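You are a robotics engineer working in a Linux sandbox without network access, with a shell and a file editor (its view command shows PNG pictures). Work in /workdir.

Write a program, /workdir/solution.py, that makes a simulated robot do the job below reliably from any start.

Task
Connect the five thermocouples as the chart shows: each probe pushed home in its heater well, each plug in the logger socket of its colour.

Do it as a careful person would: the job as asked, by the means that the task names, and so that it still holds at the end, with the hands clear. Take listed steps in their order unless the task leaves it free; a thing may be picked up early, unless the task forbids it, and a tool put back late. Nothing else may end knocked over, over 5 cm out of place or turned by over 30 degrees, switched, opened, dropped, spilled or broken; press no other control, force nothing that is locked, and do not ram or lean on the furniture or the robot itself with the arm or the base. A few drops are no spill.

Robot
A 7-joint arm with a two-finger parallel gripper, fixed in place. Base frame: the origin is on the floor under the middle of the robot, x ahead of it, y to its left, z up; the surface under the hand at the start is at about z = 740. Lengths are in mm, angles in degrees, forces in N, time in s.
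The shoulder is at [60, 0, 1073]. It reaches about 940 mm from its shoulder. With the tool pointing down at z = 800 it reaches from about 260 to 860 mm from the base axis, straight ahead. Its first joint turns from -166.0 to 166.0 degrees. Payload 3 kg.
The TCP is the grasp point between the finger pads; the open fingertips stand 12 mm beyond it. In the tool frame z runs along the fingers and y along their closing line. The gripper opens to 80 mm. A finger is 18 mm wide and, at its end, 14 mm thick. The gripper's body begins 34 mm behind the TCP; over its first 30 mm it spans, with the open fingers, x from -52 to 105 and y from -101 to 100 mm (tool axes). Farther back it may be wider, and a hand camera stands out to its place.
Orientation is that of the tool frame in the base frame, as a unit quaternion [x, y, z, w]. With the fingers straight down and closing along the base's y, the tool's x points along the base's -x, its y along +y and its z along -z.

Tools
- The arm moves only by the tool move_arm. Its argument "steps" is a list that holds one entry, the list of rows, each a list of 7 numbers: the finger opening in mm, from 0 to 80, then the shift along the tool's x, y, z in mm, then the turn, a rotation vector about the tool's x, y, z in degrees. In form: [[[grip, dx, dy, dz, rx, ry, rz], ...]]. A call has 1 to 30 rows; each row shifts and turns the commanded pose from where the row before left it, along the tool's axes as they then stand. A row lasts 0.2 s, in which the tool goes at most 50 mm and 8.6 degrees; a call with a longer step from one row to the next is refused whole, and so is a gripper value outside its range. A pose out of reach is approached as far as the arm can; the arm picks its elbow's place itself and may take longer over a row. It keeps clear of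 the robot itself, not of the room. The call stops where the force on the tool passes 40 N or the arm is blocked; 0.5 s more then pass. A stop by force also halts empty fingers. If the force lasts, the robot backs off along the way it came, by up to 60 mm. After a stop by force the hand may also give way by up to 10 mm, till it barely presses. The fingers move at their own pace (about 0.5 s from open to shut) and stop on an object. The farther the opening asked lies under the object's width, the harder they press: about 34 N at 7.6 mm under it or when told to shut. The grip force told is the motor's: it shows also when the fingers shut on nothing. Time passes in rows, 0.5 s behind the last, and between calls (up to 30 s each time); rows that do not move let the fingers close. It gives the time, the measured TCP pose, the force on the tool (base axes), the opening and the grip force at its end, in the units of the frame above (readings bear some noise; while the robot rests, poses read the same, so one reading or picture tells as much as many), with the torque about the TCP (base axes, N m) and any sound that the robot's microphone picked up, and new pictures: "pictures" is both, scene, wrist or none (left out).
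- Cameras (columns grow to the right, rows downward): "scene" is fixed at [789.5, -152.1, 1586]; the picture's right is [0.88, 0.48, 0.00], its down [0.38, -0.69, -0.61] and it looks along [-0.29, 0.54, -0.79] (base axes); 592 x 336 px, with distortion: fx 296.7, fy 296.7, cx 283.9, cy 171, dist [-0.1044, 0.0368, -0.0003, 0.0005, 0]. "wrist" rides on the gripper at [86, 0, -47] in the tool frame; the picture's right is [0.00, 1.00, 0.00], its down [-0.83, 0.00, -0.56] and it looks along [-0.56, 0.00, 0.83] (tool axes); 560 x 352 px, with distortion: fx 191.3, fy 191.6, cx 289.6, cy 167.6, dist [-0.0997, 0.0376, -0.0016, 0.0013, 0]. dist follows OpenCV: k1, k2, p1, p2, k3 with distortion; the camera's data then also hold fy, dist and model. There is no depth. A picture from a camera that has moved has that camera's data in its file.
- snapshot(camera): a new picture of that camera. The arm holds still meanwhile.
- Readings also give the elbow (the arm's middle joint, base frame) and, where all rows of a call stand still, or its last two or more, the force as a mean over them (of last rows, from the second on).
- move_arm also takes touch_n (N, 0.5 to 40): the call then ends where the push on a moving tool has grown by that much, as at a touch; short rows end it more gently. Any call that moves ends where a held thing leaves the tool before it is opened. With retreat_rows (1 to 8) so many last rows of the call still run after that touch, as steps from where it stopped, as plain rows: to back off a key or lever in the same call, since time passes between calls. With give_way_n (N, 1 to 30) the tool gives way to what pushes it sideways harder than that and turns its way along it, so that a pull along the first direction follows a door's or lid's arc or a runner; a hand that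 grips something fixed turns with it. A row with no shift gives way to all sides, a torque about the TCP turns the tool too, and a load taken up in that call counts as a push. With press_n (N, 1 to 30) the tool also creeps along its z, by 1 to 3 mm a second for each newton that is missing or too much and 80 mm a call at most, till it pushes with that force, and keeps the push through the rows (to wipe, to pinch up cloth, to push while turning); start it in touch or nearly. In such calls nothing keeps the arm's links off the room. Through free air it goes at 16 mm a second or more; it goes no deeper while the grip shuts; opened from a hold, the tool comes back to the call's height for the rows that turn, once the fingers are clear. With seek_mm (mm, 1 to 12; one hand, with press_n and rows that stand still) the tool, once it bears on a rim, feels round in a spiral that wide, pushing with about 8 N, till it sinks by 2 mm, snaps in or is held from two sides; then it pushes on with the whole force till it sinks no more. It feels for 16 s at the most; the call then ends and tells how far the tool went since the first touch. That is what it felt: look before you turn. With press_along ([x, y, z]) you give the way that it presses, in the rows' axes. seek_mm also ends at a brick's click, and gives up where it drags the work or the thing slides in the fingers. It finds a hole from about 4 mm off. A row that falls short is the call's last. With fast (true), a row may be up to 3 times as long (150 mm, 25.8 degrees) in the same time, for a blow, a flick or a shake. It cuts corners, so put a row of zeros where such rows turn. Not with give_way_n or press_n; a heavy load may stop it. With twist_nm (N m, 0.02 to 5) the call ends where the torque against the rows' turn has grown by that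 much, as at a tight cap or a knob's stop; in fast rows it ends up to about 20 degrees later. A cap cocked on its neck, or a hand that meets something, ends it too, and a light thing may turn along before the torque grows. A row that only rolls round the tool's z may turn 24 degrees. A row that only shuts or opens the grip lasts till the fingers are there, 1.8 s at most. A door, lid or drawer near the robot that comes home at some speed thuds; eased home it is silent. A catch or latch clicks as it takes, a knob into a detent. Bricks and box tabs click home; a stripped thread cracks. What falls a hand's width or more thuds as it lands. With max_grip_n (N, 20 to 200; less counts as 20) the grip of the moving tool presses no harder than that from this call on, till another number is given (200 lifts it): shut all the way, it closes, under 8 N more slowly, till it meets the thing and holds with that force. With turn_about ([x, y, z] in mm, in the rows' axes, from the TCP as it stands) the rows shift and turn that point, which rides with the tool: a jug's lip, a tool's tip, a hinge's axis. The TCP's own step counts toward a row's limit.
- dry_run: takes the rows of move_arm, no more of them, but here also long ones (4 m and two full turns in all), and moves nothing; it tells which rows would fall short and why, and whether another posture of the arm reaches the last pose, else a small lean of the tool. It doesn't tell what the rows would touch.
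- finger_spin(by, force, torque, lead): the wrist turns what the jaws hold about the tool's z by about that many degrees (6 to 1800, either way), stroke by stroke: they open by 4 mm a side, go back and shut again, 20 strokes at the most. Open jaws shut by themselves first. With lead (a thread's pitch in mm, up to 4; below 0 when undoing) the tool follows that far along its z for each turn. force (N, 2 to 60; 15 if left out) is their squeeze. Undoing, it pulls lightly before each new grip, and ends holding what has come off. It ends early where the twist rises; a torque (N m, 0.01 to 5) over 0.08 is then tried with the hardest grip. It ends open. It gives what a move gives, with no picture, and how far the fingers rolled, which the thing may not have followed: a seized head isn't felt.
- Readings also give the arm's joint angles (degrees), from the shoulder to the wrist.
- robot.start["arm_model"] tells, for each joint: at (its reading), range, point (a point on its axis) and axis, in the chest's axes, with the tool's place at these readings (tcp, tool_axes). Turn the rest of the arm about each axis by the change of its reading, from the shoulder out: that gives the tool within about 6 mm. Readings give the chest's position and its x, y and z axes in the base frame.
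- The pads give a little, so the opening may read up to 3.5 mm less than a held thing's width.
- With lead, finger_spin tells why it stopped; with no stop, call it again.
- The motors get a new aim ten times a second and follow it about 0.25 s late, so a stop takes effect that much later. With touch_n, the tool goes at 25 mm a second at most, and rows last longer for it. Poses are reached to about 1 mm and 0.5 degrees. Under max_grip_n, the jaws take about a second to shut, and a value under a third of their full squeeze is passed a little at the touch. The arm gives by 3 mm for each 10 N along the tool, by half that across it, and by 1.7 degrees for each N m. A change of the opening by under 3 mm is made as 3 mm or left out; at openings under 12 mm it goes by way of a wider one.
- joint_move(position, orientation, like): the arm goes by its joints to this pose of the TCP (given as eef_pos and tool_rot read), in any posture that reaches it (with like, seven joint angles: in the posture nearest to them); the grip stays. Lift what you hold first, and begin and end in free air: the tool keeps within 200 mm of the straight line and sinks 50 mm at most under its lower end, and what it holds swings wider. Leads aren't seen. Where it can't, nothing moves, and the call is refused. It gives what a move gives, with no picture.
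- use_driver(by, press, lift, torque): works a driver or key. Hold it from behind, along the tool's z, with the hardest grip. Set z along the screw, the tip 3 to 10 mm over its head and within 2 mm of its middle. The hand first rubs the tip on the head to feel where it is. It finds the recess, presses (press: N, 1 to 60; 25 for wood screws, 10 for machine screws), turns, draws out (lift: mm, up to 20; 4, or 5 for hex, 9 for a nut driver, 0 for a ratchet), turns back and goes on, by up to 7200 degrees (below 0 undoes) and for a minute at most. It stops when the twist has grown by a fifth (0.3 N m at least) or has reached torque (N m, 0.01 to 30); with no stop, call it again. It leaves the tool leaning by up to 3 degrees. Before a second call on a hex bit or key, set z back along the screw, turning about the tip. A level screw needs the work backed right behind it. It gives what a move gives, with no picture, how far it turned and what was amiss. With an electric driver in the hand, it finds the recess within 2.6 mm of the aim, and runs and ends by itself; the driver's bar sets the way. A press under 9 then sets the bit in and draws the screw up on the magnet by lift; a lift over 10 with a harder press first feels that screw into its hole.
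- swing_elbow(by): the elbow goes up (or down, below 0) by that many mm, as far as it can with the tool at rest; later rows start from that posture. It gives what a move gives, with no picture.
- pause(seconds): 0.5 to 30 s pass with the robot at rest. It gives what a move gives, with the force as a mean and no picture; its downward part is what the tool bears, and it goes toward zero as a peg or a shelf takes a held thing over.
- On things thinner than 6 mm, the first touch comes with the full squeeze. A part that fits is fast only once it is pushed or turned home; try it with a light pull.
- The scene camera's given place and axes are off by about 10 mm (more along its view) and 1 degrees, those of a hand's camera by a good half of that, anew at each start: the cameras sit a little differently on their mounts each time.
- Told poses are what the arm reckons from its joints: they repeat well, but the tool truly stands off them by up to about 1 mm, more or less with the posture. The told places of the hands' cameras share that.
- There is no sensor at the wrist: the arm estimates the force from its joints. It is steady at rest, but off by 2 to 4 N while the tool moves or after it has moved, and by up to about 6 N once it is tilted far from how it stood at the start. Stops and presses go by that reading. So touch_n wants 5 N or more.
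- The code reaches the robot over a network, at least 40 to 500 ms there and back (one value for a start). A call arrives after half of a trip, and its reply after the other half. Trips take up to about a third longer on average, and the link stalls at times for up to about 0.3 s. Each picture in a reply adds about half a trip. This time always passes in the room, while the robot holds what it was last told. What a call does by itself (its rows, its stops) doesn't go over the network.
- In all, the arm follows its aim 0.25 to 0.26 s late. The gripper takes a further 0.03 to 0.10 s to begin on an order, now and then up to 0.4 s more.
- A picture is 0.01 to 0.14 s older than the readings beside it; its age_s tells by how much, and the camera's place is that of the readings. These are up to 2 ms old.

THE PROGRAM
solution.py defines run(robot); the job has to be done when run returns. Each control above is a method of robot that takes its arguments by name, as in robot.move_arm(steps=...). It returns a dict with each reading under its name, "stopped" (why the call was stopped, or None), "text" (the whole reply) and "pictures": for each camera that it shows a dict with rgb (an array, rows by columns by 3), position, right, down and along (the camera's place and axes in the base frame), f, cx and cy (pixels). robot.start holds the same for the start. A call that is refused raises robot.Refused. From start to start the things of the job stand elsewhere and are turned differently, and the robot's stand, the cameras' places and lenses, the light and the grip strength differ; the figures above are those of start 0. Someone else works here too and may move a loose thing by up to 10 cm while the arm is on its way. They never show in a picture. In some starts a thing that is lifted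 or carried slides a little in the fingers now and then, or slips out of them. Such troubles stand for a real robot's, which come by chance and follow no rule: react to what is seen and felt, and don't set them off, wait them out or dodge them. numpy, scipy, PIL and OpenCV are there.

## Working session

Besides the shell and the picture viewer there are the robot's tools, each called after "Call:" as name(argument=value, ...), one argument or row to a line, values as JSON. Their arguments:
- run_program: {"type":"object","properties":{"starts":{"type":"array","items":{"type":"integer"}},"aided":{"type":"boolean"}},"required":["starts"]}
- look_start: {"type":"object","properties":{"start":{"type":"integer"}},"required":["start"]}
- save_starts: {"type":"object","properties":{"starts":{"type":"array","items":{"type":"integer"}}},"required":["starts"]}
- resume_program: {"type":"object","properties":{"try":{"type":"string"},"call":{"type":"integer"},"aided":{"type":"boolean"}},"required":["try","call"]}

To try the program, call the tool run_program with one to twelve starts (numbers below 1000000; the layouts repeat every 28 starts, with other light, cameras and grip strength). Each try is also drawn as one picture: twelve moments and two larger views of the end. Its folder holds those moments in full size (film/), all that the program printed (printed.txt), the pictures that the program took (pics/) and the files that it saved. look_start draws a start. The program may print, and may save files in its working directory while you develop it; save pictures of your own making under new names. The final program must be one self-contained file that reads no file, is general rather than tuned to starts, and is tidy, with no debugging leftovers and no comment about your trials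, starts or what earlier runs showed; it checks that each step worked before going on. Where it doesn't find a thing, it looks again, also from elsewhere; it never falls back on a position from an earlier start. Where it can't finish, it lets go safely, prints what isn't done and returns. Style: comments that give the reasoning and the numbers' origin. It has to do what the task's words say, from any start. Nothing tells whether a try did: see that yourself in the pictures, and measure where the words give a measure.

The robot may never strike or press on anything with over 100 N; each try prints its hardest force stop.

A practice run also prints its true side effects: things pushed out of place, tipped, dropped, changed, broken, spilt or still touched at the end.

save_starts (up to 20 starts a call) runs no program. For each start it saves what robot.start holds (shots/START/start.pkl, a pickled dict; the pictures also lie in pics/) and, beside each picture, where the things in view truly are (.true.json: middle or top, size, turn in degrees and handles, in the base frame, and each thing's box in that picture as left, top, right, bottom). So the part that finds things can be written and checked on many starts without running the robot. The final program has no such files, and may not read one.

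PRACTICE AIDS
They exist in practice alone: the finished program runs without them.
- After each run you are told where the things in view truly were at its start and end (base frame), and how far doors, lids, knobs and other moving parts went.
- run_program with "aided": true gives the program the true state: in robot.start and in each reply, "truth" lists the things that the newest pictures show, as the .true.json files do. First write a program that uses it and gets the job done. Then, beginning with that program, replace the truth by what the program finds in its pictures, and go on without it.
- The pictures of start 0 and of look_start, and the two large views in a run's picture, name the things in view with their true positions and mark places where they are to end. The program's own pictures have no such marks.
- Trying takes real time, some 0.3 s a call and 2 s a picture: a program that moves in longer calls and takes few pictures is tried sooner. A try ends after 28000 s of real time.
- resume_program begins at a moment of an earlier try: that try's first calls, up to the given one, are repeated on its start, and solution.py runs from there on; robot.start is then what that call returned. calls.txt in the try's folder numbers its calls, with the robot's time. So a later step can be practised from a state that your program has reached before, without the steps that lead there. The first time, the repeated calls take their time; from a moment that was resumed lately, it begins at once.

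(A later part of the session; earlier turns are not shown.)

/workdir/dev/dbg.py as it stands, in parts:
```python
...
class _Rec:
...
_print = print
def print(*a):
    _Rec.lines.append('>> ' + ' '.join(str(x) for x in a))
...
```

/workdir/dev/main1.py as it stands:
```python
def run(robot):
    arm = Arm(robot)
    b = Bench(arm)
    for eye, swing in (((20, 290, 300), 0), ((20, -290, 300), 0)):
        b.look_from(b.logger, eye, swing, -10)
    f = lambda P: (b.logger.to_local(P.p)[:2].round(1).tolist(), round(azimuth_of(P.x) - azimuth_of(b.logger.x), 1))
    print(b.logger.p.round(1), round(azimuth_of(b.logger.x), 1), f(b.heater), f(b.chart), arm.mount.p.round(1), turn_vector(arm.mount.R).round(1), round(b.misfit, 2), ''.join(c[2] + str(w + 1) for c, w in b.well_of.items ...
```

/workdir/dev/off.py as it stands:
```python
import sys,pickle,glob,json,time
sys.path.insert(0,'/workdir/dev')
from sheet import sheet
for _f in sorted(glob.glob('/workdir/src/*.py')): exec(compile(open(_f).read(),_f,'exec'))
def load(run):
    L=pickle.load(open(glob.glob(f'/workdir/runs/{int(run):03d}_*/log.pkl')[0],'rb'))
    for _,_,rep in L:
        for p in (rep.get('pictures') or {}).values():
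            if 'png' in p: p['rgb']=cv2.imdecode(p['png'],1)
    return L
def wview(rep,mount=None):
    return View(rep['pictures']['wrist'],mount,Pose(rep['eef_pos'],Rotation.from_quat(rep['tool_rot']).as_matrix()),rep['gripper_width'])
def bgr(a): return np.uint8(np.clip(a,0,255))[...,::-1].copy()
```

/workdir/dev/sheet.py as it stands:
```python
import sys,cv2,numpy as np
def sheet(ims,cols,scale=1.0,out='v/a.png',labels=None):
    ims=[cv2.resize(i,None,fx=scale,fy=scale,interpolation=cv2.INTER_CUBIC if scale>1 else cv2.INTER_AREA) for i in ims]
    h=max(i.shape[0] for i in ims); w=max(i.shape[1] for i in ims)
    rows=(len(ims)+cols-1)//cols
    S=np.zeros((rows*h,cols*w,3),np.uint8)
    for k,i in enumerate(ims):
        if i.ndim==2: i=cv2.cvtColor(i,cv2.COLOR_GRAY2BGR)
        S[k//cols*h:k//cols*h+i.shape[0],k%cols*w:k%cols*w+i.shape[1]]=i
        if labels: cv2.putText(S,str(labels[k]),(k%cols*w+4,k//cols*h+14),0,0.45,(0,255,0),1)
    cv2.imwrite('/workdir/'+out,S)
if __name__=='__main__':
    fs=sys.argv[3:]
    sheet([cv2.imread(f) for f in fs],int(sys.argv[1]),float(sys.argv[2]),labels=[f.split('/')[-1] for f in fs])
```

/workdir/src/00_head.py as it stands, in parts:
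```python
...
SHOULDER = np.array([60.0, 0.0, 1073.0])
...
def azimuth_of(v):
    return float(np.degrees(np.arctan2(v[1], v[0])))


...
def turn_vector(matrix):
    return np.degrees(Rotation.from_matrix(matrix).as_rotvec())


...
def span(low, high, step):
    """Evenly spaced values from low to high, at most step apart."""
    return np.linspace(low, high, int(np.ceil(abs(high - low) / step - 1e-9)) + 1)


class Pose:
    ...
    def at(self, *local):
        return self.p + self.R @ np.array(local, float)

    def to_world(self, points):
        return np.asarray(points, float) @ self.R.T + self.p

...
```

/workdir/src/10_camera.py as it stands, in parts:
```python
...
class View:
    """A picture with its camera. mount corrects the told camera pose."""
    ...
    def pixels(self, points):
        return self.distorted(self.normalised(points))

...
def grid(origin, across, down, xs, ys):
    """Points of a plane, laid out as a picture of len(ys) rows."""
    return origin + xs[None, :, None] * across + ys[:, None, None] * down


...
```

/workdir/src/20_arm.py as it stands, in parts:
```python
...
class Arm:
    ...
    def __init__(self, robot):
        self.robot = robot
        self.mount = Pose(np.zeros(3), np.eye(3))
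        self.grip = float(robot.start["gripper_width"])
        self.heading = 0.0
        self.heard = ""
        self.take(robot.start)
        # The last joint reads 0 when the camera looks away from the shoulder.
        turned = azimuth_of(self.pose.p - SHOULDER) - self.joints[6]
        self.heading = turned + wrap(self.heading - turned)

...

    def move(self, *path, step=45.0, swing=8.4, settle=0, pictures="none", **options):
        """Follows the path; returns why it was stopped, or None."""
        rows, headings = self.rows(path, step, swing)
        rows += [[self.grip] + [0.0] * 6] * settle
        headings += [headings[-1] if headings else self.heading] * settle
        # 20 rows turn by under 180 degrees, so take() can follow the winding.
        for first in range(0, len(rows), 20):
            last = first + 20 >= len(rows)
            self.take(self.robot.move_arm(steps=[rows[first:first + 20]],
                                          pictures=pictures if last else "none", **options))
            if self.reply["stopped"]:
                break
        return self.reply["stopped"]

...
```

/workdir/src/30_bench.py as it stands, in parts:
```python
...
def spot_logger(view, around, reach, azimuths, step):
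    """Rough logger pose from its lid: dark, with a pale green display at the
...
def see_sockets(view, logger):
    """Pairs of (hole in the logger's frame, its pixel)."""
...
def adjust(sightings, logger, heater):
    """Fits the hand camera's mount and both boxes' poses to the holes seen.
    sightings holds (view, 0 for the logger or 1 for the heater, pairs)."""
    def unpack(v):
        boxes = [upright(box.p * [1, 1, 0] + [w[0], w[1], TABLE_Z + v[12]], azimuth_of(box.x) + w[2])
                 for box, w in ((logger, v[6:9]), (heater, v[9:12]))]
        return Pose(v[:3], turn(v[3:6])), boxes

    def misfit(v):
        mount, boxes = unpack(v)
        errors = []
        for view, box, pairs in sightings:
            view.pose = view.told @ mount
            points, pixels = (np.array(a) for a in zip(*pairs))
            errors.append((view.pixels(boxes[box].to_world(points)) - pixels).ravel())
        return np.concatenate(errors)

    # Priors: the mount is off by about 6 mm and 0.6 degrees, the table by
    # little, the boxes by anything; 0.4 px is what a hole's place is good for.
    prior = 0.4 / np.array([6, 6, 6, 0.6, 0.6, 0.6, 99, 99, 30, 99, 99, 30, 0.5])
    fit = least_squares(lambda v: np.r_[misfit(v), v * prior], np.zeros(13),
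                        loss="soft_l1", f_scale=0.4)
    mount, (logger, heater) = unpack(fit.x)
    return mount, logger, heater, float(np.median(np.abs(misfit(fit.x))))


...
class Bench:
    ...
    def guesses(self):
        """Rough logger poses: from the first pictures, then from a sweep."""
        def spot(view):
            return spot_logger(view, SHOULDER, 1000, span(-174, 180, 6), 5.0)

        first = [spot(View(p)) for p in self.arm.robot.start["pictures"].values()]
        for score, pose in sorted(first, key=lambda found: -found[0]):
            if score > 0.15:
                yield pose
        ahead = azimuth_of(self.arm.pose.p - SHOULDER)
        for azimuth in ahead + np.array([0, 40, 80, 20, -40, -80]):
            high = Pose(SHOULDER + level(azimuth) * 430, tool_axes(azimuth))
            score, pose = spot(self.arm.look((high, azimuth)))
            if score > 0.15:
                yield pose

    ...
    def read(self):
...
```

View /workdir/start0/pics/000_scene.png

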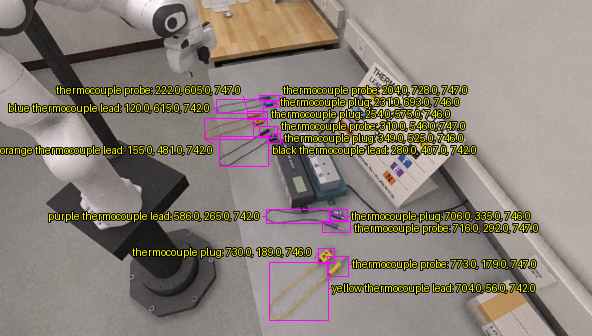

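```bash
cd /workdir && sed -i 's/self.grip = float(robot.start\["gripper_width"\])/self.grip = float(np.clip(robot.start["gripper_width"], 0, 80))/' src/20_arm.py && cat > dev/t2.py <<'E'
from off import *
L=pickle.load(open('/workdir/runs/008_start1/log.pkl','rb'))
for _,_,rep in L:
    for p in (rep.get('pictures') or {}).values():
        if 'png' in p: p['rgb']=cv2.imdecode(p['png'],1)
high=wview(L[2][2]); front=wview(L[4][2])
sc,logger=spot_logger(View(L[0][2]['pictures']['wrist']), SHOULDER, 1000, span(-174, 180, 6), 5.0)
score, logger = spot_logger(high, logger.p, 330, azimuth_of(logger.x) + span(-20, 20, 4), 3.0)
score, logger = spot_logger(high, logger.p, 210, azimuth_of(logger.x) + span(-3, 3, 1), 1.5)
print(score,logger.p,azimuth_of(logger.x))
pairs=see_sockets(front,logger); print(pairs)
r=adjust([(front,0,pairs)],logger,logger); print(r[0].p,turn_vector(r[0].R),r[1].p,azimuth_of(r[1].x),r[3])
im=cv2.resize(bgr(front.rgb),None,fx=2,fy=2,interpolation=cv2.INTER_CUBIC)
for h,p in pairs: cv2.circle(im,tuple(np.int32(p*2+1)),2,(0,255,0),-1)
cv2.imwrite('/workdir/v/a.png',im)
E
python3 dev/t2.py
```

```text
0.634501039981842 [403.18570914 448.92423525 740.        ] 43.99999999999999
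[(array([ 0.  , 99.55, 36.  ]), array([383.62805736, 196.54254766])), (array([ 0.  , 88.45, 36.  ]), array([373.33019828, 196.81114659])), (array([ 0.  ,  5.55, 36.  ]), array([294.11552653, 198.2532779 ])), (array([ 0.  , -5.55, 36.  ]), array([283.47502677, 198.45596315])), (array([  0.  , -41.45,  36.  ]), array([249.00802466, 198.7062478 ])), (array([  0.  , -52.55,  36.  ]), array([238.52601099, 198.63953721])), (array([  0.  , -88.45,  36.  ]), array([205.38229591, 198.79154315])), (array([  0.  , -99.55,  36.  ]), array([195.40411243, 198.72231652]))]
[-4.12444114e-04  5.11004983e-01 -7.28946898e-01] [-0.02128612  0.01274537  0.00913434] [401.26482191 446.935661   739.99385532] 44.77167285522817 0.9959552290767704
```

View /workdir/v/a.png

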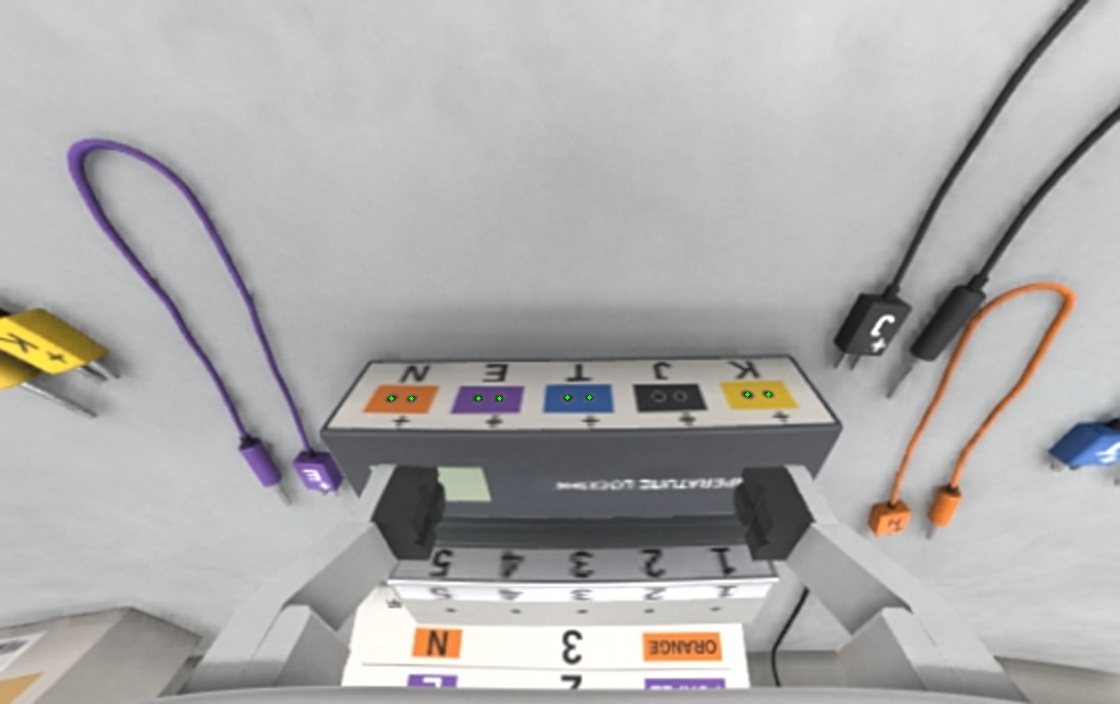

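```bash
cd /workdir && cat >> dev/t2.py <<'E'
pts,pix=(np.array(a) for a in zip(*pairs))
print((front.pixels(r[1].to_world(pts))-pix).round(2))
print({k:v for k,v in L[4][2]['pictures']['wrist'].items() if k not in('rgb','png')})
for i in (0,2,5): print({k:v for k,v in pickle.load(open(f'/workdir/shots/{i}/start.pkl','rb'))['pictures']['wrist'].items() if k not in('rgb','png')})
E
python3 dev/t2.py | tail -12
```

```text
[[-0.01 -0.02]
 [ 0.02 -0.02]
 [ 0.04  0.07]
 [-0.05 -0.01]
 [-0.   -0.01]
 [-0.    0.09]
 [ 0.   -0.07]
 [ 0.   -0.03]]
{'position': array([301.1, 352.2, 919.6]), 'right': array([-0.6921,  0.7219, -0.0009]), 'down': array([0.5947, 0.5709, 0.566 ]), 'along': array([ 0.4091,  0.3912, -0.8244]), 'f': 191.3, 'cx': 289.6, 'cy': 167.6, 'fy': 191.6, 'dist': array([-0.0997,  0.0376, -0.0016,  0.0013,  0.    ]), 'model': 'radial', 'age_s': 0.029}
{'position': array([  -3.9,  478.5, 1055.2]), 'right': array([0.001 , 1.    , 0.0046]), 'down': array([ 0.8277, -0.0033,  0.5613]), 'along': array([ 0.5613,  0.0033, -0.8277]), 'f': 191.3, 'cx': 289.6, 'cy': 167.6, 'fy': 191.6, 'dist': array([-0.0997,  0.0376, -0.0016,  0.0013,  0.    ]), 'model': 'radial', 'age_s': 0.095}
{'position': array([ 424.7,  111.3, 1054.3]), 'right': array([-0.0013,  1.    , -0.0011]), 'down': array([0.8271, 0.0017, 0.5621]), 'along': array([ 5.621e-01, -1.000e-04, -8.271e-01]), 'f': 191.3, 'cx': 289.6, 'cy': 167.6, 'fy': 191.6, 'dist': array([-0.0997,  0.0376, -0.0016,  0.0013,  0.    ]), 'model': 'radial', 'age_s': 0.091}
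{'position': array([ 349.9,  120.9, 1135.4]), 'right': array([ 4.e-04,  1.e+00, -6.e-04]), 'down': array([ 0.8276, -0.    ,  0.5613]), 'along': array([ 5.613e-01, -7.000e-04, -8.276e-01]), 'f': 191.3, 'cx': 289.6, 'cy': 167.6, 'fy': 191.6, 'dist': array([-0.0997,  0.0376, -0.0016,  0.0013,  0.    ]), 'model': 'radial', 'age_s': 0.072}
```

```bash
cd /workdir && python3 - <<'E'
import re
p='src/30_bench.py'; s=open(p).read()
s=s.replace('''    mount, (logger, heater) = unpack(fit.x)
    return mount, logger, heater, float(np.median(np.abs(misfit(fit.x))))''','''    mount, boxes = unpack(fit.x)
    return mount, *boxes, float(np.median(np.abs(misfit(fit.x))))''')
s=s.replace('''        first = [spot(View(p)) for p in self.arm.robot.start["pictures"].values()]
        for score, pose in sorted(first, key=lambda found: -found[0]):
            if score > 0.15:''','''        for camera in ("wrist", "scene"):
            score, pose = spot(View(self.arm.robot.start["pictures"][camera]))
            if score > 0.15:''')
open(p,'w').write(s)
E
cat src/*.py dev/main1.py dev/dbg.py > solution.py
```

```text
(no output)
```

Call:
run_program(
  starts=[0,1,2,3,4,5,6,7],
)

```text
start 0: the program ran to its end; ended at 27 s after 16 calls; force stops 0; side effects: none; picture: runs/009_start0/film.png
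truly, at the start (base frame, mm): yellow thermocouple lead middle [704.0, 56.0, 742.0]; thermocouple plug middle [730.0, 189.0, 746.0], turned -20.0 degrees; thermocouple probe middle [773.0, 179.0, 747.0], turned -20.0 degrees; black thermocouple lead middle [280.0, 407.0, 742.0]; thermocouple plug middle [349.0, 525.0, 746.0], turned -21.0 degrees; thermocouple probe middle [310.0, 546.0, 747.0], turned -21.0 degrees; blue thermocouple lead middle [120.0, 615.0, 742.0]; thermocouple plug middle [231.0, 693.0, 746.0], turned -46.0 degrees; thermocouple probe middle [204.0, 728.0, 747.0], turned -46.0 degrees; purple thermocouple lead middle [586.0, 265.0, 742.0]; thermocouple plug middle [706.0, 335.0, 746.0], turned -83.0 degrees; thermocouple probe middle [716.0, 292.0, 747.0], turned -83.0 degrees; orange thermocouple lead middle [155.0, 481.0, 742.0]; thermocouple plug middle [254.0, 575.0, 746.0], turned -37.0 degrees; thermocouple probe middle [222.0, 605.0, 747.0], turned -37.0 degrees
truly, at the end (base frame, mm): yellow thermocouple lead middle [704.0, 56.0, 742.0]; thermocouple plug middle [730.0, 189.0, 746.0], turned -20.0 degrees; thermocouple probe middle [773.0, 179.0, 747.0], turned -20.0 degrees; black thermocouple lead middle [280.0, 407.0, 742.0]; thermocouple plug middle [349.0, 525.0, 746.0], turned -21.0 degrees; thermocouple probe middle [310.0, 546.0, 747.0], turned -21.0 degrees; thermocouple plug middle [231.0, 693.0, 746.0], turned -46.0 degrees; thermocouple probe middle [204.0, 728.0, 747.0], turned -46.0 degrees; purple thermocouple lead middle [586.0, 265.0, 742.0]; thermocouple plug middle [706.0, 335.0, 746.0], turned -83.0 degrees; thermocouple probe middle [716.0, 292.0, 747.0], turned -83.0 degrees; orange thermocouple lead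 middle [155.0, 481.0, 742.0]; thermocouple plug middle [254.0, 575.0, 746.0], turned -37.0 degrees; thermocouple probe middle [222.0, 605.0, 747.0], turned -37.0 degrees; wiring chart middle [749.0, 649.0, 873.0], turned -34.0 degrees
>> [470.9 374.6 739.9] 45.1 ([135.7, -0.3], -0.0) ([298.7, -18.9], 11.2) [  2.    7.2 -12.7] [ 0.1 -0.4 -0.7] 0.05 l4a1u5r2a3 laura [8, 8, 8, 5, 2, 5] real 31

start 1: the program ran to its end; ended at 28 s after 16 calls; force stops 0; side effects: none; picture: runs/009_start1/film.png
truly, at the start (base frame, mm): yellow thermocouple lead middle [569.0, 83.0, 742.0]; thermocouple plug middle [610.0, 213.0, 746.0], turned -27.0 degrees; thermocouple probe middle [652.0, 198.0, 747.0], turned -27.0 degrees; black thermocouple lead middle [151.0, 481.0, 741.0]; thermocouple plug middle [271.0, 547.0, 746.0], turned -52.0 degrees; thermocouple probe middle [247.0, 585.0, 747.0], turned -52.0 degrees; blue thermocouple lead middle [99.0, 676.0, 742.0]; thermocouple plug middle [200.0, 766.0, 746.0], turned -39.0 degrees; thermocouple probe middle [169.0, 798.0, 747.0], turned -39.0 degrees; purple thermocouple lead middle [533.0, 274.0, 742.0]; thermocouple plug middle [623.0, 376.0, 746.0], turned -50.0 degrees; thermocouple probe middle [655.0, 345.0, 747.0], turned -50.0 degrees; orange thermocouple lead middle [246.0, 667.0, 742.0]; thermocouple plug middle [339.0, 769.0, 746.0], turned -29.0 degrees; thermocouple probe middle [303.0, 795.0, 747.0], turned -29.0 degrees
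truly, at the end (base frame, mm): yellow thermocouple lead middle [569.0, 83.0, 742.0]; thermocouple plug middle [610.0, 213.0, 746.0], turned -27.0 degrees; thermocouple probe middle [652.0, 198.0, 747.0], turned -27.0 degrees; black thermocouple lead middle [151.0, 481.0, 741.0]; thermocouple plug middle [271.0, 547.0, 746.0], turned -52.0 degrees; thermocouple probe middle [247.0, 585.0, 747.0], turned -52.0 degrees; blue thermocouple lead middle [99.0, 676.0, 742.0]; purple thermocouple lead middle [533.0, 274.0, 742.0]; thermocouple plug middle [623.0, 376.0, 746.0], turned -50.0 degrees; thermocouple probe middle [655.0, 345.0, 747.0], turned -50.0 degrees; orange thermocouple lead middle [246.0, 667.0, 742.0]; thermocouple plug middle [339.0, 769.0, 746.0], turned -29.0 degrees; thermocouple probe middle [303.0, 795.0, 747.0], turned -29.0 degrees; wiring chart middle [728.0, 711.0, 873.0], turned -47.0 degrees
>> [400.8 443.3 740. ] 45.0 ([135.6, 0.1], 0.0) ([328.6, -37.3], -2.4) [-3.3 -0.6 -2.6] [ 0.3  0.3 -0.2] 0.05 l4a1u5r2a3 laura [8, 8, 8, 5, 5] real 31

start 2: the program crashed; ended at 26 s after 15 calls; force stops 0; side effects: none; picture: runs/009_start2/film.png
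truly, at the start (base frame, mm): yellow thermocouple lead middle [776.0, 121.0, 742.0]; thermocouple plug middle [821.0, 250.0, 746.0], turned -29.0 degrees; thermocouple probe middle [862.0, 233.0, 747.0], turned -29.0 degrees; black thermocouple lead middle [350.0, 470.0, 742.0]; thermocouple plug middle [462.0, 549.0, 746.0], turned -46.0 degrees; thermocouple probe middle [434.0, 584.0, 747.0], turned -46.0 degrees; blue thermocouple lead middle [139.0, 640.0, 742.0]; thermocouple plug middle [271.0, 675.0, 746.0], turned -66.0 degrees; thermocouple probe middle [258.0, 717.0, 747.0], turned -66.0 degrees; purple thermocouple lead middle [681.0, 254.0, 742.0]; thermocouple plug middle [782.0, 345.0, 746.0], turned -57.0 degrees; thermocouple probe middle [810.0, 311.0, 747.0], turned -57.0 degrees; orange thermocouple lead middle [286.0, 629.0, 742.0]; thermocouple plug middle [420.0, 649.0, 746.0], turned -75.0 degrees; thermocouple probe middle [414.0, 693.0, 747.0], turned -75.0 degrees
truly, at the end (base frame, mm): yellow thermocouple lead middle [776.0, 121.0, 742.0]; thermocouple plug middle [821.0, 250.0, 746.0], turned -29.0 degrees; thermocouple probe middle [862.0, 233.0, 747.0], turned -29.0 degrees; black thermocouple lead middle [350.0, 470.0, 742.0]; thermocouple plug middle [462.0, 549.0, 746.0], turned -46.0 degrees; thermocouple probe middle [434.0, 584.0, 747.0], turned -46.0 degrees; blue thermocouple lead middle [139.0, 640.0, 742.0]; thermocouple plug middle [271.0, 675.0, 746.0], turned -66.0 degrees; thermocouple probe middle [258.0, 717.0, 747.0], turned -66.0 degrees; purple thermocouple lead middle [681.0, 254.0, 742.0]; thermocouple plug middle [782.0, 345.0, 746.0], turned -57.0 degrees; thermocouple probe middle [810.0, 311.0,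 747.0], turned -57.0 degrees; orange thermocouple lead middle [286.0, 629.0, 742.0]; thermocouple plug middle [420.0, 649.0, 746.0], turned -75.0 degrees; thermocouple probe middle [414.0, 693.0, 747.0], turned -75.0 degrees; wiring chart middle [810.0, 681.0, 873.0], turned -46.0 degrees
CRASH  run
    _run(rec)
    ~~~~^^^^^
  File "solution.py", line 610, in run
    b.look_from(b.logger, eye, swing, -10)
    ~~~~~~~~~~~^^^^^^^^^^^^^^^^^^^^^^^^^^^
  File "solution.py", line 554, in look_from
    raise Trouble("a viewpoint is out of reach")
<run_path>.Trouble: a viewpoint is out of reach

Traceback (most recent call last):
  File "solution.py", line 647, in run
    _print([l for l in _Rec.lines if l.startswith('>>')][-1:][0][:200], 'real %.0f' % (_tm.time() - rec.t0))
           ~~~~~~~~~~~~~~~~~~~~~~~~~~~~~~~~~~~~~~~~~~~~~~~~~~^^^
IndexError: list index out of range

start 3: the program crashed; ended at 26 s after 13 calls; force stops 0; side effects: none; picture: runs/009_start3/film.png
truly, at the start (base frame, mm): yellow thermocouple lead middle [821.0, 126.0, 742.0]; thermocouple plug middle [870.0, 254.0, 746.0], turned -30.0 degrees; thermocouple probe middle [910.0, 236.0, 747.0], turned -30.0 degrees; black thermocouple lead middle [352.0, 429.0, 742.0]; thermocouple plug middle [454.0, 520.0, 746.0], turned -39.0 degrees; thermocouple probe middle [423.0, 552.0, 747.0], turned -39.0 degrees; blue thermocouple lead middle [394.0, 699.0, 742.0]; thermocouple plug middle [529.0, 719.0, 746.0], turned -72.0 degrees; thermocouple probe middle [521.0, 762.0, 747.0], turned -72.0 degrees; purple thermocouple lead middle [634.0, 228.0, 742.0]; thermocouple plug middle [745.0, 308.0, 746.0], turned -64.0 degrees; thermocouple probe middle [769.0, 270.0,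 747.0], turned -64.0 degrees; orange thermocouple lead middle [204.0, 548.0, 740.0]; thermocouple plug middle [335.0, 587.0, 746.0], turned -64.0 degrees; thermocouple probe middle [320.0, 629.0, 747.0], turned -64.0 degrees
truly, at the end (base frame, mm): yellow thermocouple lead middle [821.0, 126.0, 742.0]; thermocouple plug middle [870.0, 254.0, 746.0], turned -30.0 degrees; thermocouple probe middle [910.0, 236.0, 747.0], turned -30.0 degrees; black thermocouple lead middle [352.0, 429.0, 742.0]; thermocouple plug middle [454.0, 520.0, 746.0], turned -39.0 degrees; thermocouple probe middle [423.0, 552.0, 747.0], turned -39.0 degrees; blue thermocouple lead middle [394.0, 699.0, 742.0]; thermocouple plug middle [529.0, 719.0, 746.0], turned -72.0 degrees; thermocouple probe middle [521.0, 762.0, 747.0], turned -72.0 degrees; purple thermocouple lead middle [634.0, 228.0, 742.0]; thermocouple plug middle [745.0, 308.0, 746.0], turned -64.0 degrees; thermocouple probe middle [769.0, 270.0, 747.0], turned -64.0 degrees; orange thermocouple lead middle [204.0, 548.0, 740.0]; thermocouple plug middle [335.0, 587.0, 746.0], turned -64.0 degrees; thermocouple probe middle [320.0, 629.0, 747.0], turned -64.0 degrees; wiring chart middle [887.0, 669.0, 873.0], turned -54.0 degrees
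CRASH  run
    _run(rec)
    ~~~~^^^^^
  File "solution.py", line 610, in run
    b.look_from(b.logger, eye, swing, -10)
    ~~~~~~~~~~~^^^^^^^^^^^^^^^^^^^^^^^^^^^
  File "solution.py", line 554, in look_from
    raise Trouble("a viewpoint is out of reach")
<run_path>.Trouble: a viewpoint is out of reach

Traceback (most recent call last):
  File "solution.py", line 647, in run
    _print([l for l in _Rec.lines if l.startswith('>>')][-1:][0][:200], 'real %.0f' % (_tm.time() - rec.t0))
           ~~~~~~~~~~~~~~~~~~~~~~~~~~~~~~~~~~~~~~~~~~~~~~~~~~^^^
IndexError: list index out of range

start 4: the program crashed; ended at 25 s after 15 calls; force stops 0; side effects: none; picture: runs/009_start4/film.png
truly, at the start (base frame, mm): yellow thermocouple lead middle [834.0, 134.0, 742.0]; thermocouple plug middle [828.0, 270.0, 746.0], turned -7.0 degrees; thermocouple probe middle [872.0, 270.0, 747.0], turned -7.0 degrees; black thermocouple lead middle [364.0, 590.0, 742.0]; thermocouple plug middle [483.0, 656.0, 746.0], turned -52.0 degrees; thermocouple probe middle [460.0, 694.0, 747.0], turned -52.0 degrees; blue thermocouple lead middle [183.0, 630.0, 743.0]; thermocouple plug middle [282.0, 723.0, 746.0], turned -41.0 degrees; thermocouple probe middle [251.0, 755.0, 747.0], turned -37.0 degrees; purple thermocouple lead middle [522.0, 159.0, 740.0]; thermocouple plug middle [624.0, 249.0, 746.0], turned -58.0 degrees; thermocouple probe middle [652.0, 215.0, 747.0], turned -58.0 degrees; orange thermocouple lead middle [211.0, 583.0, 743.0]; thermocouple plug middle [336.0, 644.0, 746.0], turned -57.0 degrees; thermocouple probe middle [311.0, 677.0, 747.0], turned -53.0 degrees
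truly, at the end (base frame, mm): thermocouple plug middle [828.0, 270.0, 746.0], turned -7.0 degrees; thermocouple probe middle [872.0, 270.0, 747.0], turned -7.0 degrees; black thermocouple lead middle [364.0, 590.0, 742.0]; thermocouple plug middle [483.0, 656.0, 746.0], turned -52.0 degrees; thermocouple probe middle [460.0, 694.0, 747.0], turned -52.0 degrees; blue thermocouple lead middle [183.0, 630.0, 743.0]; thermocouple plug middle [282.0, 723.0, 746.0], turned -41.0 degrees; thermocouple probe middle [251.0, 755.0, 747.0], turned -37.0 degrees; purple thermocouple lead middle [522.0, 159.0, 740.0]; thermocouple plug middle [624.0, 249.0, 746.0], turned -58.0 degrees; thermocouple probe middle [652.0, 215.0, 747.0], turned -58.0 degrees; orange thermocouple lead middle [211.0, 583.0, 743.0]; thermocouple plug middle [336.0, 644.0, 746.0], turned -57.0 degrees; thermocouple probe middle [311.0, 677.0, 747.0], turned -53.0 degrees; wiring chart middle [791.0, 707.0, 873.0], turned -43.0 degrees
CRASH  run
    _run(rec)
    ~~~~^^^^^
  File "solution.py", line 610, in run
    b.look_from(b.logger, eye, swing, -10)
    ~~~~~~~~~~~^^^^^^^^^^^^^^^^^^^^^^^^^^^
  File "solution.py", line 554, in look_from
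    raise Trouble("a viewpoint is out of reach")
<run_path>.Trouble: a viewpoint is out of reach

Traceback (most recent call last):
  File "solution.py", line 647, in run
    _print([l for l in _Rec.lines if l.startswith('>>')][-1:][0][:200], 'real %.0f' % (_tm.time() - rec.t0))
           ~~~~~~~~~~~~~~~~~~~~~~~~~~~~~~~~~~~~~~~~~~~~~~~~~~^^^
IndexError: list index out of range

start 5: the program ran to its end; ended at 34 s after 16 calls; force stops 0; side effects: none; picture: runs/009_start5/film.png
truly, at the start (base frame, mm): yellow thermocouple lead middle [575.0, 83.0, 742.0]; thermocouple plug middle [687.0, 160.0, 746.0], turned -64.0 degrees; thermocouple probe middle [711.0, 123.0, 747.0], turned -64.0 degrees; black thermocouple lead middle [302.0, 444.0, 742.0]; thermocouple plug middle [394.0, 545.0, 746.0], turned -33.0 degrees; thermocouple probe middle [360.0, 573.0, 747.0], turned -33.0 degrees; blue thermocouple lead middle [119.0, 630.0, 742.0]; thermocouple plug middle [237.0, 698.0, 746.0], turned -51.0 degrees; thermocouple probe middle [214.0, 735.0, 747.0], turned -51.0 degrees; purple thermocouple lead middle [451.0, 83.0, 739.0]; thermocouple plug middle [540.0, 186.0, 746.0], turned -50.0 degrees; thermocouple probe middle [573.0, 156.0, 747.0], turned -50.0 degrees; orange thermocouple lead middle [122.0, 468.0, 742.0]; thermocouple plug middle [240.0, 537.0, 746.0], turned -51.0 degrees; thermocouple probe middle [216.0, 574.0, 747.0], turned -51.0 degrees
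truly, at the end (base frame, mm): yellow thermocouple lead middle [575.0, 83.0, 742.0]; thermocouple plug middle [687.0, 160.0, 746.0], turned -64.0 degrees; thermocouple probe middle [711.0, 123.0, 747.0], turned -64.0 degrees; black thermocouple lead middle [302.0, 444.0, 742.0]; thermocouple plug middle [394.0, 545.0, 746.0], turned -33.0 degrees; thermocouple probe middle [360.0, 573.0, 747.0], turned -33.0 degrees; blue thermocouple lead middle [119.0, 630.0, 742.0]; thermocouple plug middle [237.0, 698.0, 746.0], turned -51.0 degrees; thermocouple probe middle [214.0, 735.0, 747.0], turned -51.0 degrees; purple thermocouple lead middle [451.0, 83.0, 739.0]; thermocouple plug middle [540.0, 186.0, 746.0], turned -50.0 degrees; thermocouple probe middle [573.0, 156.0, 747.0], turned -50.0 degrees; orange thermocouple lead middle [122.0, 468.0, 742.0]; thermocouple plug middle [240.0, 537.0, 746.0], turned -51.0 degrees; thermocouple probe middle [216.0, 574.0, 747.0], turned -51.0 degrees; wiring chart middle [744.0, 619.0, 873.0], turned -49.0 degrees
>> [436.2 336.7 740. ] 45.1 ([135.6, -0.3], -0.0) ([324.1, -12.4], -4.4) [ 7.1  2.5 -0.4] [ 0.2 -0.1  0.1] 0.05 l4a1u5r2a3 laura [8, 8, 8, 5, 2, 5] real 34

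start 6: the program ran to its end; ended at 33 s after 16 calls; force stops 0; side effects: none; picture: runs/009_start6/film.png
truly, at the start (base frame, mm): yellow thermocouple lead middle [710.0, 232.0, 742.0]; thermocouple plug middle [806.0, 332.0, 746.0], turned -58.0 degrees; thermocouple probe middle [833.0, 297.0, 747.0], turned -58.0 degrees; black thermocouple lead middle [256.0, 401.0, 742.0]; thermocouple plug middle [340.0, 510.0, 746.0], turned -29.0 degrees; thermocouple probe middle [304.0, 535.0, 747.0], turned -29.0 degrees; blue thermocouple lead middle [215.0, 701.0, 742.0]; thermocouple plug middle [335.0, 766.0, 746.0], turned -53.0 degrees; thermocouple probe middle [312.0, 804.0, 747.0], turned -53.0 degrees; purple thermocouple lead middle [581.0, 162.0, 742.0]; thermocouple plug middle [638.0, 286.0, 746.0], turned -34.0 degrees; thermocouple probe middle [677.0, 266.0, 747.0], turned -34.0 degrees; orange thermocouple lead middle [306.0, 594.0, 742.0]; thermocouple plug middle [435.0, 638.0, 746.0], turned -62.0 degrees; thermocouple probe middle [419.0, 679.0, 747.0], turned -62.0 degrees
truly, at the end (base frame, mm): yellow thermocouple lead middle [710.0, 232.0, 742.0]; thermocouple plug middle [806.0, 332.0, 746.0], turned -58.0 degrees; thermocouple probe middle [833.0, 297.0, 747.0], turned -58.0 degrees; black thermocouple lead middle [256.0, 401.0, 742.0]; thermocouple plug middle [340.0, 510.0, 746.0], turned -29.0 degrees; thermocouple probe middle [304.0, 535.0, 747.0], turned -29.0 degrees; blue thermocouple lead middle [215.0, 701.0, 742.0]; thermocouple plug middle [335.0, 766.0, 746.0], turned -53.0 degrees; thermocouple probe middle [312.0, 804.0, 747.0], turned -53.0 degrees; purple thermocouple lead middle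 [581.0, 162.0, 742.0]; thermocouple plug middle [638.0, 286.0, 746.0], turned -34.0 degrees; thermocouple probe middle [677.0, 266.0, 747.0], turned -34.0 degrees; orange thermocouple lead middle [306.0, 594.0, 742.0]; thermocouple plug middle [435.0, 638.0, 746.0], turned -62.0 degrees; thermocouple probe middle [419.0, 679.0, 747.0], turned -62.0 degrees; wiring chart middle [770.0, 664.0, 873.0], turned -42.0 degrees
>> [471.6 373.3 740. ] 45.0 ([135.8, -0.2], -0.0) ([324.3, -10.7], 3.9) [ 2.5 -2.   2.7] [-0.5  0.4  0.4] 0.06 l4a1u5r2a3 laura [8, 8, 8, 5, 2, 5] real 32

start 7: the program ran to its end; ended at 28 s after 16 calls; force stops 0; side effects: none; picture: runs/009_start7/film.png
truly, at the start (base frame, mm): yellow thermocouple lead middle [627.0, 31.0, 744.0]; thermocouple plug middle [731.0, 118.0, 746.0], turned -58.0 degrees; thermocouple probe middle [760.0, 84.0, 747.0], turned -60.0 degrees; black thermocouple lead middle [280.0, 425.0, 743.0]; thermocouple plug middle [400.0, 490.0, 746.0], turned -53.0 degrees; thermocouple probe middle [377.0, 528.0, 747.0], turned -50.0 degrees; blue thermocouple lead middle [301.0, 618.0, 742.0]; thermocouple plug middle [428.0, 674.0, 746.0], turned -43.0 degrees; thermocouple probe middle [400.0, 708.0, 747.0], turned -43.0 degrees; purple thermocouple lead middle [594.0, 27.0, 744.0]; thermocouple plug middle [604.0, 161.0, 746.0], turned -17.0 degrees; thermocouple probe middle [649.0, 158.0, 747.0], turned -15.0 degrees; orange thermocouple lead middle [234.0, 447.0, 743.0]; thermocouple plug middle [320.0, 554.0, 746.0], turned -33.0 degrees; thermocouple probe middle [283.0, 578.0, 747.0], turned -26.0 degrees
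truly, at the end (base frame, mm): yellow thermocouple lead middle [627.0, 31.0, 744.0]; thermocouple plug middle [731.0, 118.0, 746.0], turned -58.0 degrees; thermocouple probe middle [760.0, 84.0, 747.0], turned -60.0 degrees; black thermocouple lead middle [280.0, 425.0, 743.0]; thermocouple plug middle [400.0, 490.0, 746.0], turned -53.0 degrees; thermocouple probe middle [377.0, 528.0, 747.0], turned -50.0 degrees; blue thermocouple lead middle [301.0, 618.0, 742.0]; thermocouple plug middle [428.0, 674.0, 746.0], turned -43.0 degrees; thermocouple probe middle [400.0, 708.0, 747.0], turned -43.0 degrees; purple thermocouple lead middle [594.0, 27.0, 744.0]; thermocouple plug middle [604.0, 161.0, 746.0], turned -17.0 degrees; thermocouple probe middle [649.0, 158.0, 747.0], turned -15.0 degrees; orange thermocouple lead middle [234.0, 447.0, 743.0]; thermocouple plug middle [320.0, 554.0, 746.0], turned -33.0 degrees; thermocouple probe middle [283.0, 578.0, 747.0], turned -26.0 degrees
>> [471.4 301.  740. ] 45.0 ([135.3, 0.0], -0.0) ([354.3, -21.5], 1.8) [ 3.  -3.  -9.7] [ 0.1 -0.6 -0.8] 0.06 l4a1u5r2a3 laura [8, 8, 8, 5, 5] real 33
```

```bash
cd /workdir && python3 - <<'E'
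p='dev/off.py'; s=open(p).read()
s=s.replace('''def load(run):
    L=pickle.load(open(glob.glob(f'/workdir/runs/{int(run):03d}_*/log.pkl')[0],'rb'))''','''def load(run,start='*'):
    L=pickle.load(open(glob.glob(f'/workdir/runs/{int(run):03d}_start{start}/log.pkl')[0],'rb'))''')
open(p,'w').write(s)
p='dev/dbg.py'; s=open(p).read()
s=s.replace("_print([l for l in _Rec.lines if l.startswith('>>')][-1:][0][:200],","_print((['']+[l for l in _Rec.lines if l.startswith('>>')])[-1][:200],")
open(p,'w').write(s)
E
cd dev && python3 - <<'E'
from off import *
ims=[]
for s in (0,5,6,7):
    L=load(9,s); R=[r for n,k,r in L if (r.get('pictures') or {}).get('wrist')]
    ims+=[bgr(r['pictures']['wrist']['rgb']) for r in R[-2:]]
sheet(ims,2,1.3)
E
ls ../runs/007_start2/pics | grep png | tr '\n' ' '
```

```text
000_scene.png 000_wrist.png 005_scene.png 005_wrist.png 008_scene.png 008_wrist.png 009_scene.png 009_wrist.png 010_scene.png 010_wrist.png 012_scene.png 012_wrist.png 015_scene.png 015_wrist.png 016_scene.png 016_wrist.png 017_wrist.png 018_wrist.png 019_wrist.png 022_scene.png 022_wrist.png 023_scene.png 023_wrist.png 024_scene.png 024_wrist.png 
```

View /workdir/v/a.png

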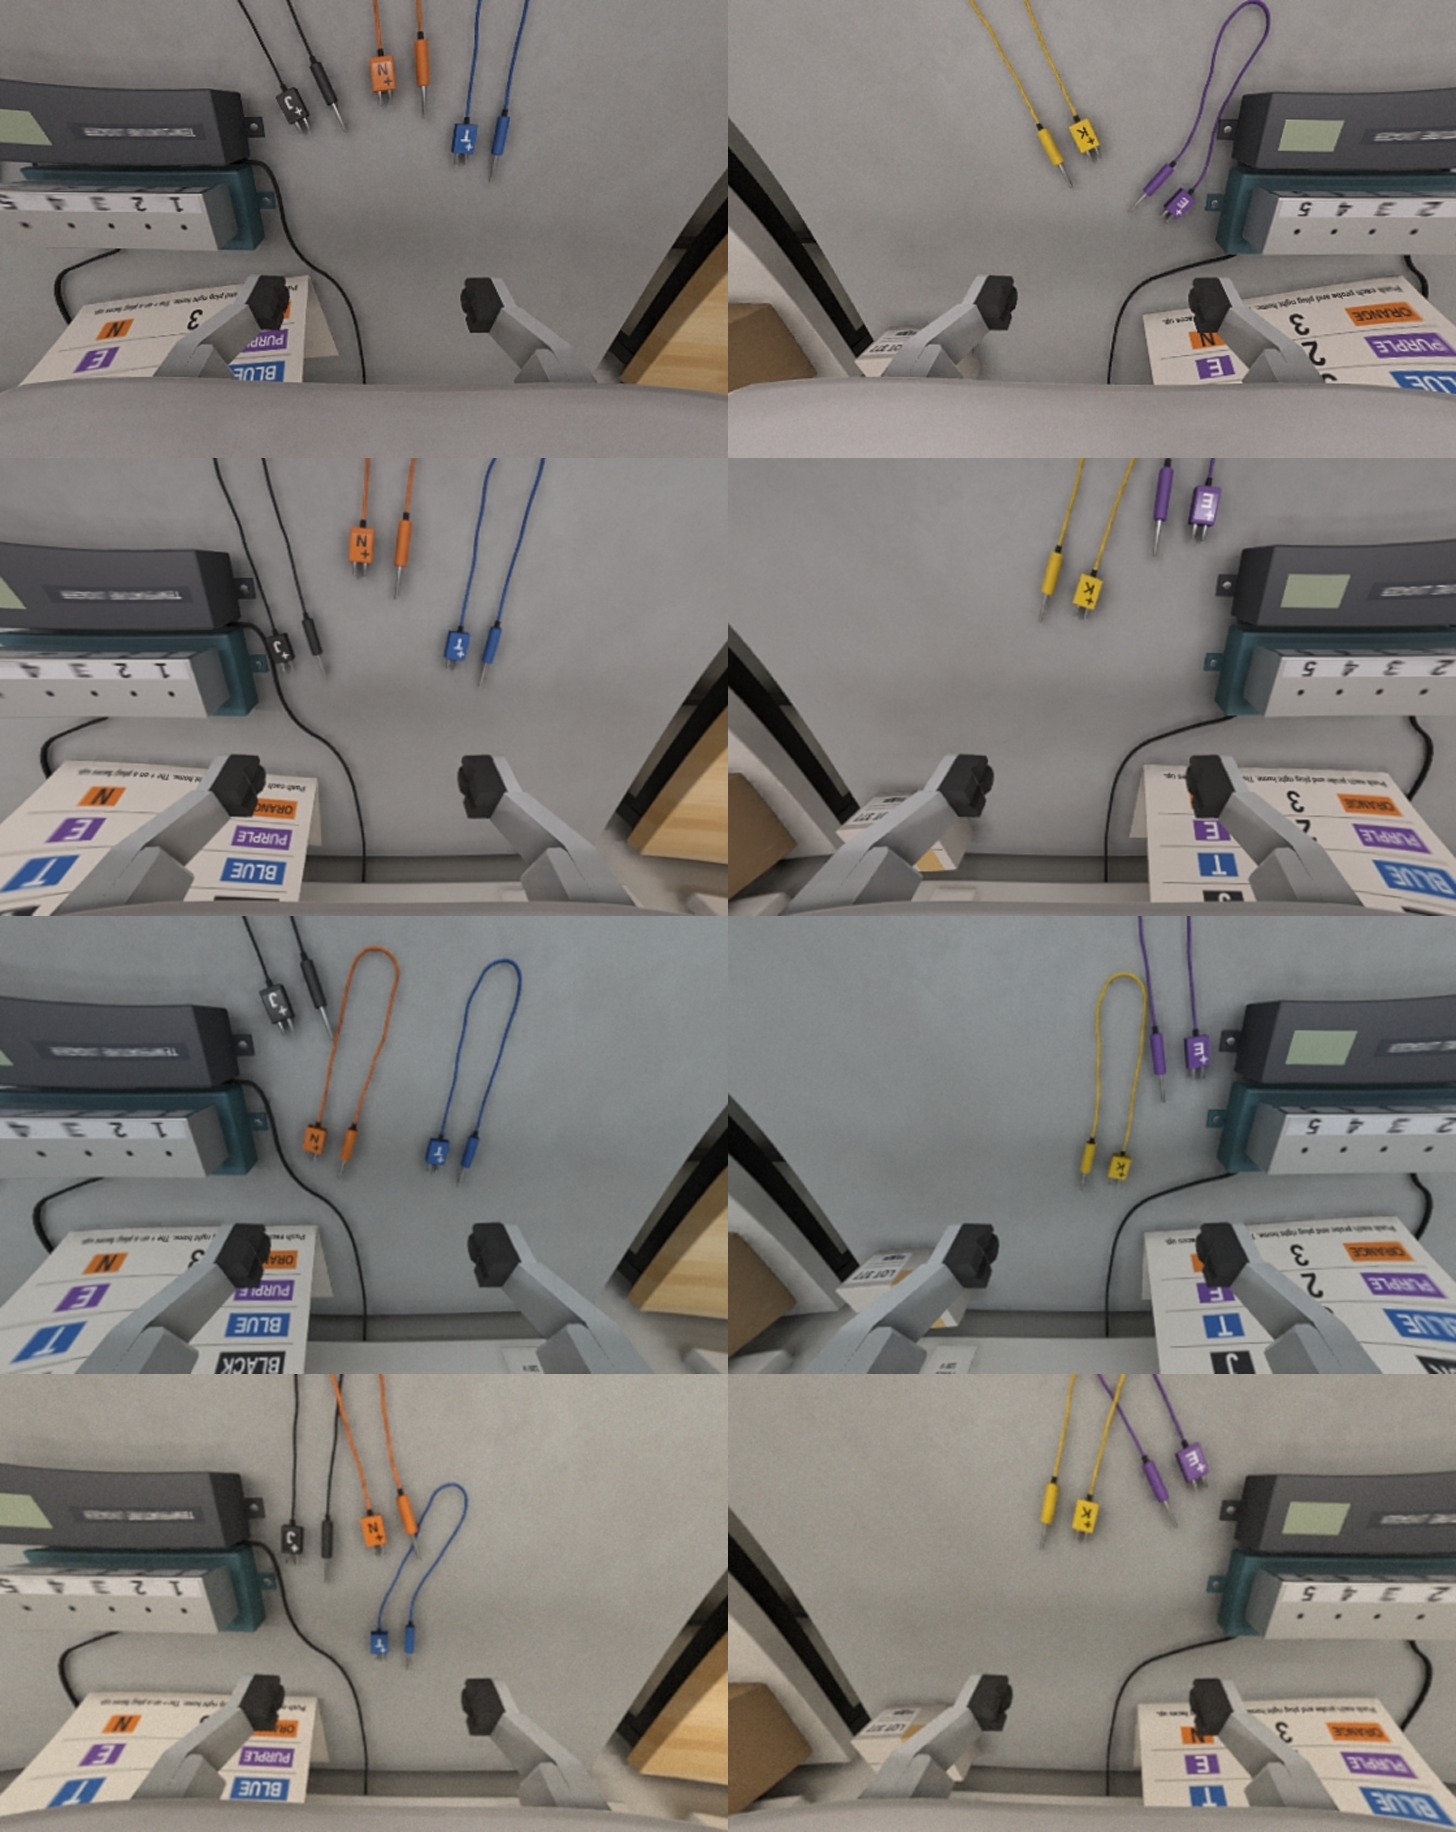

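```bash
cd /workdir && P=runs/007_start2/pics; python3 dev/sheet.py 2 1.3 $P/005_wrist.png $P/008_wrist.png $P/009_wrist.png $P/012_wrist.png $P/015_wrist.png $P/024_wrist.png
```

```text
(no output)
```

View /workdir/v/a.png

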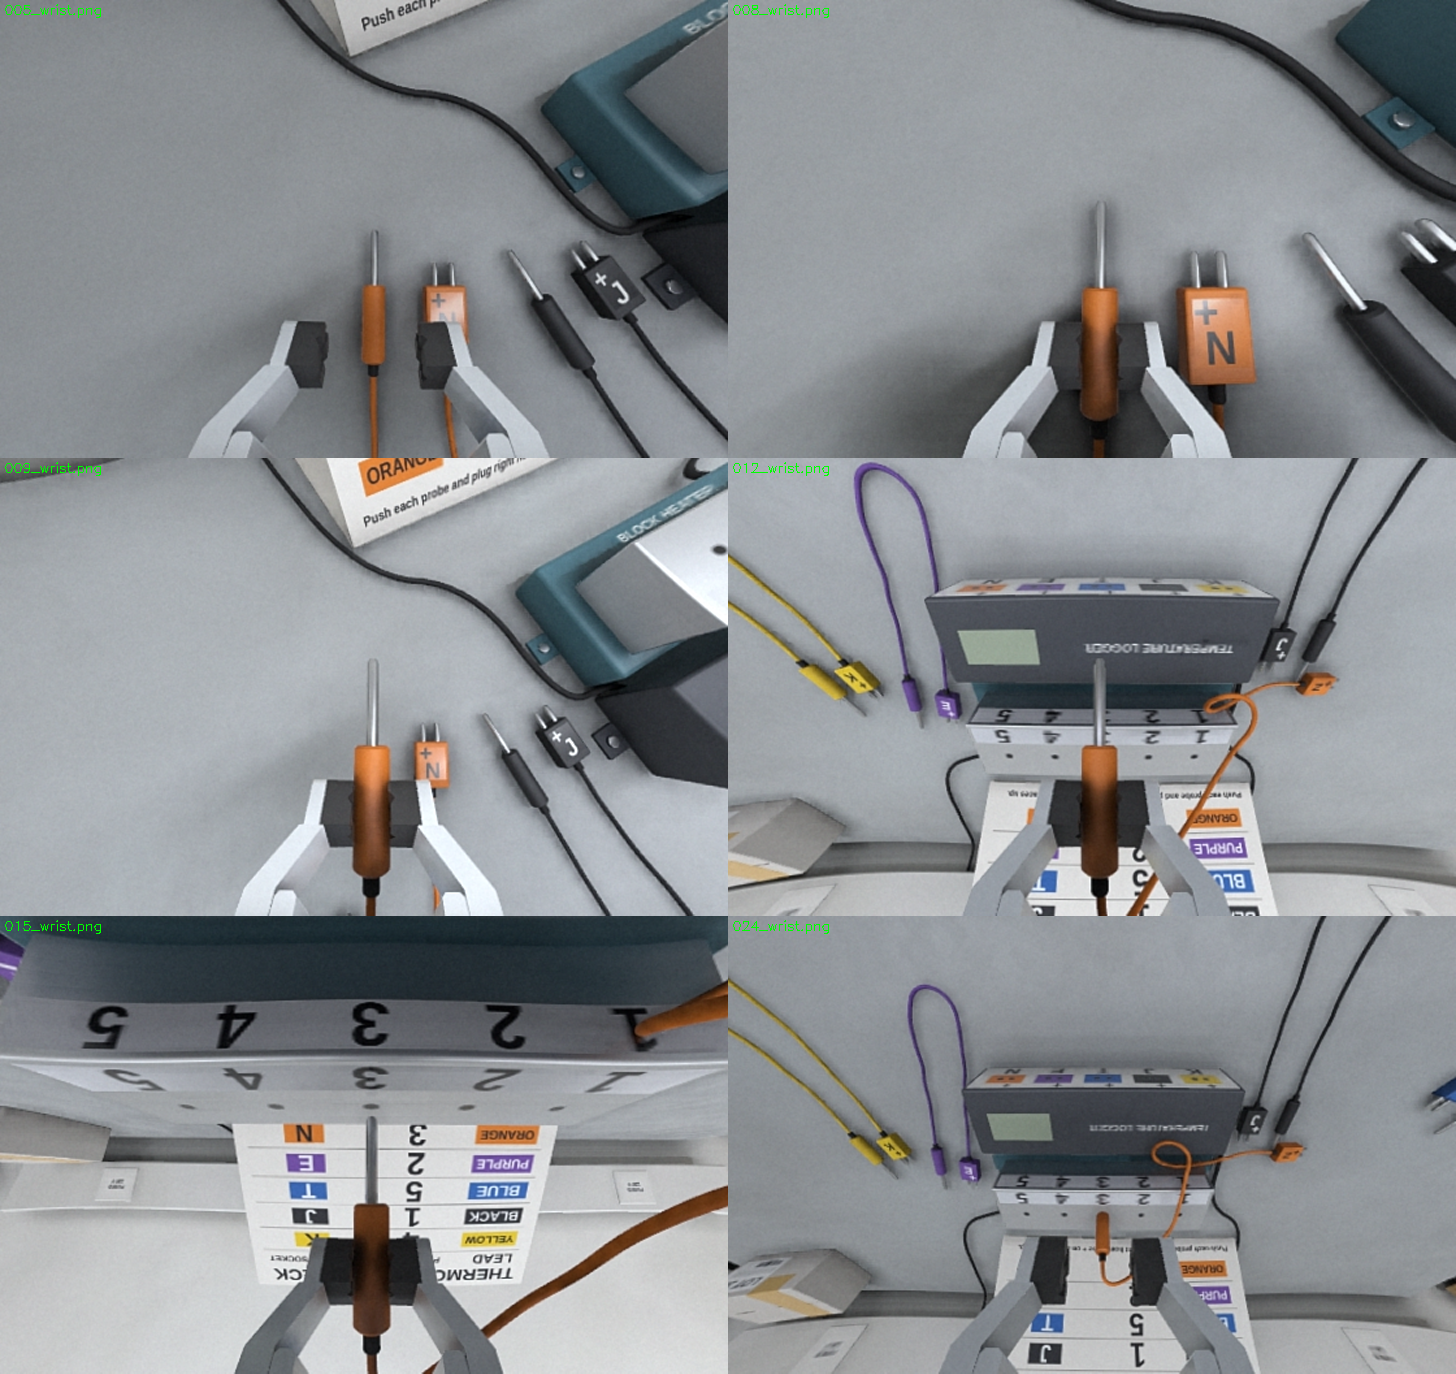

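```bash
cd /workdir/dev && cat > t3.py <<'E'
from off import *
ims=[];out={}
for i in range(28):
    d=pickle.load(open(f'/workdir/shots/{i}/start.pkl','rb'))
    for c in ('wrist','scene'):
        v=View(d['pictures'][c])
        sc,P=spot_logger(v, (520,400), 420, [42,45,48], 4.0)
        out[i,c]=(P.p,azimuth_of(P.x))
    g=grid(P.p,-P.y,-P.x,span(-640,640,3.6),span(-330,330,3.6))
    im=bgr(v.at(g))
    for u in (-150,-200): cv2.line(im,(150,int((330-u)/3.6)),(205,int((330-u)/3.6)),(0,0,255),1)
    ims.append(im)
pickle.dump(out,open('loggers.pkl','wb'))
sheet(ims,4,1,labels=list(range(28)))
E
python3 t3.py
```

```text
(no output)
```

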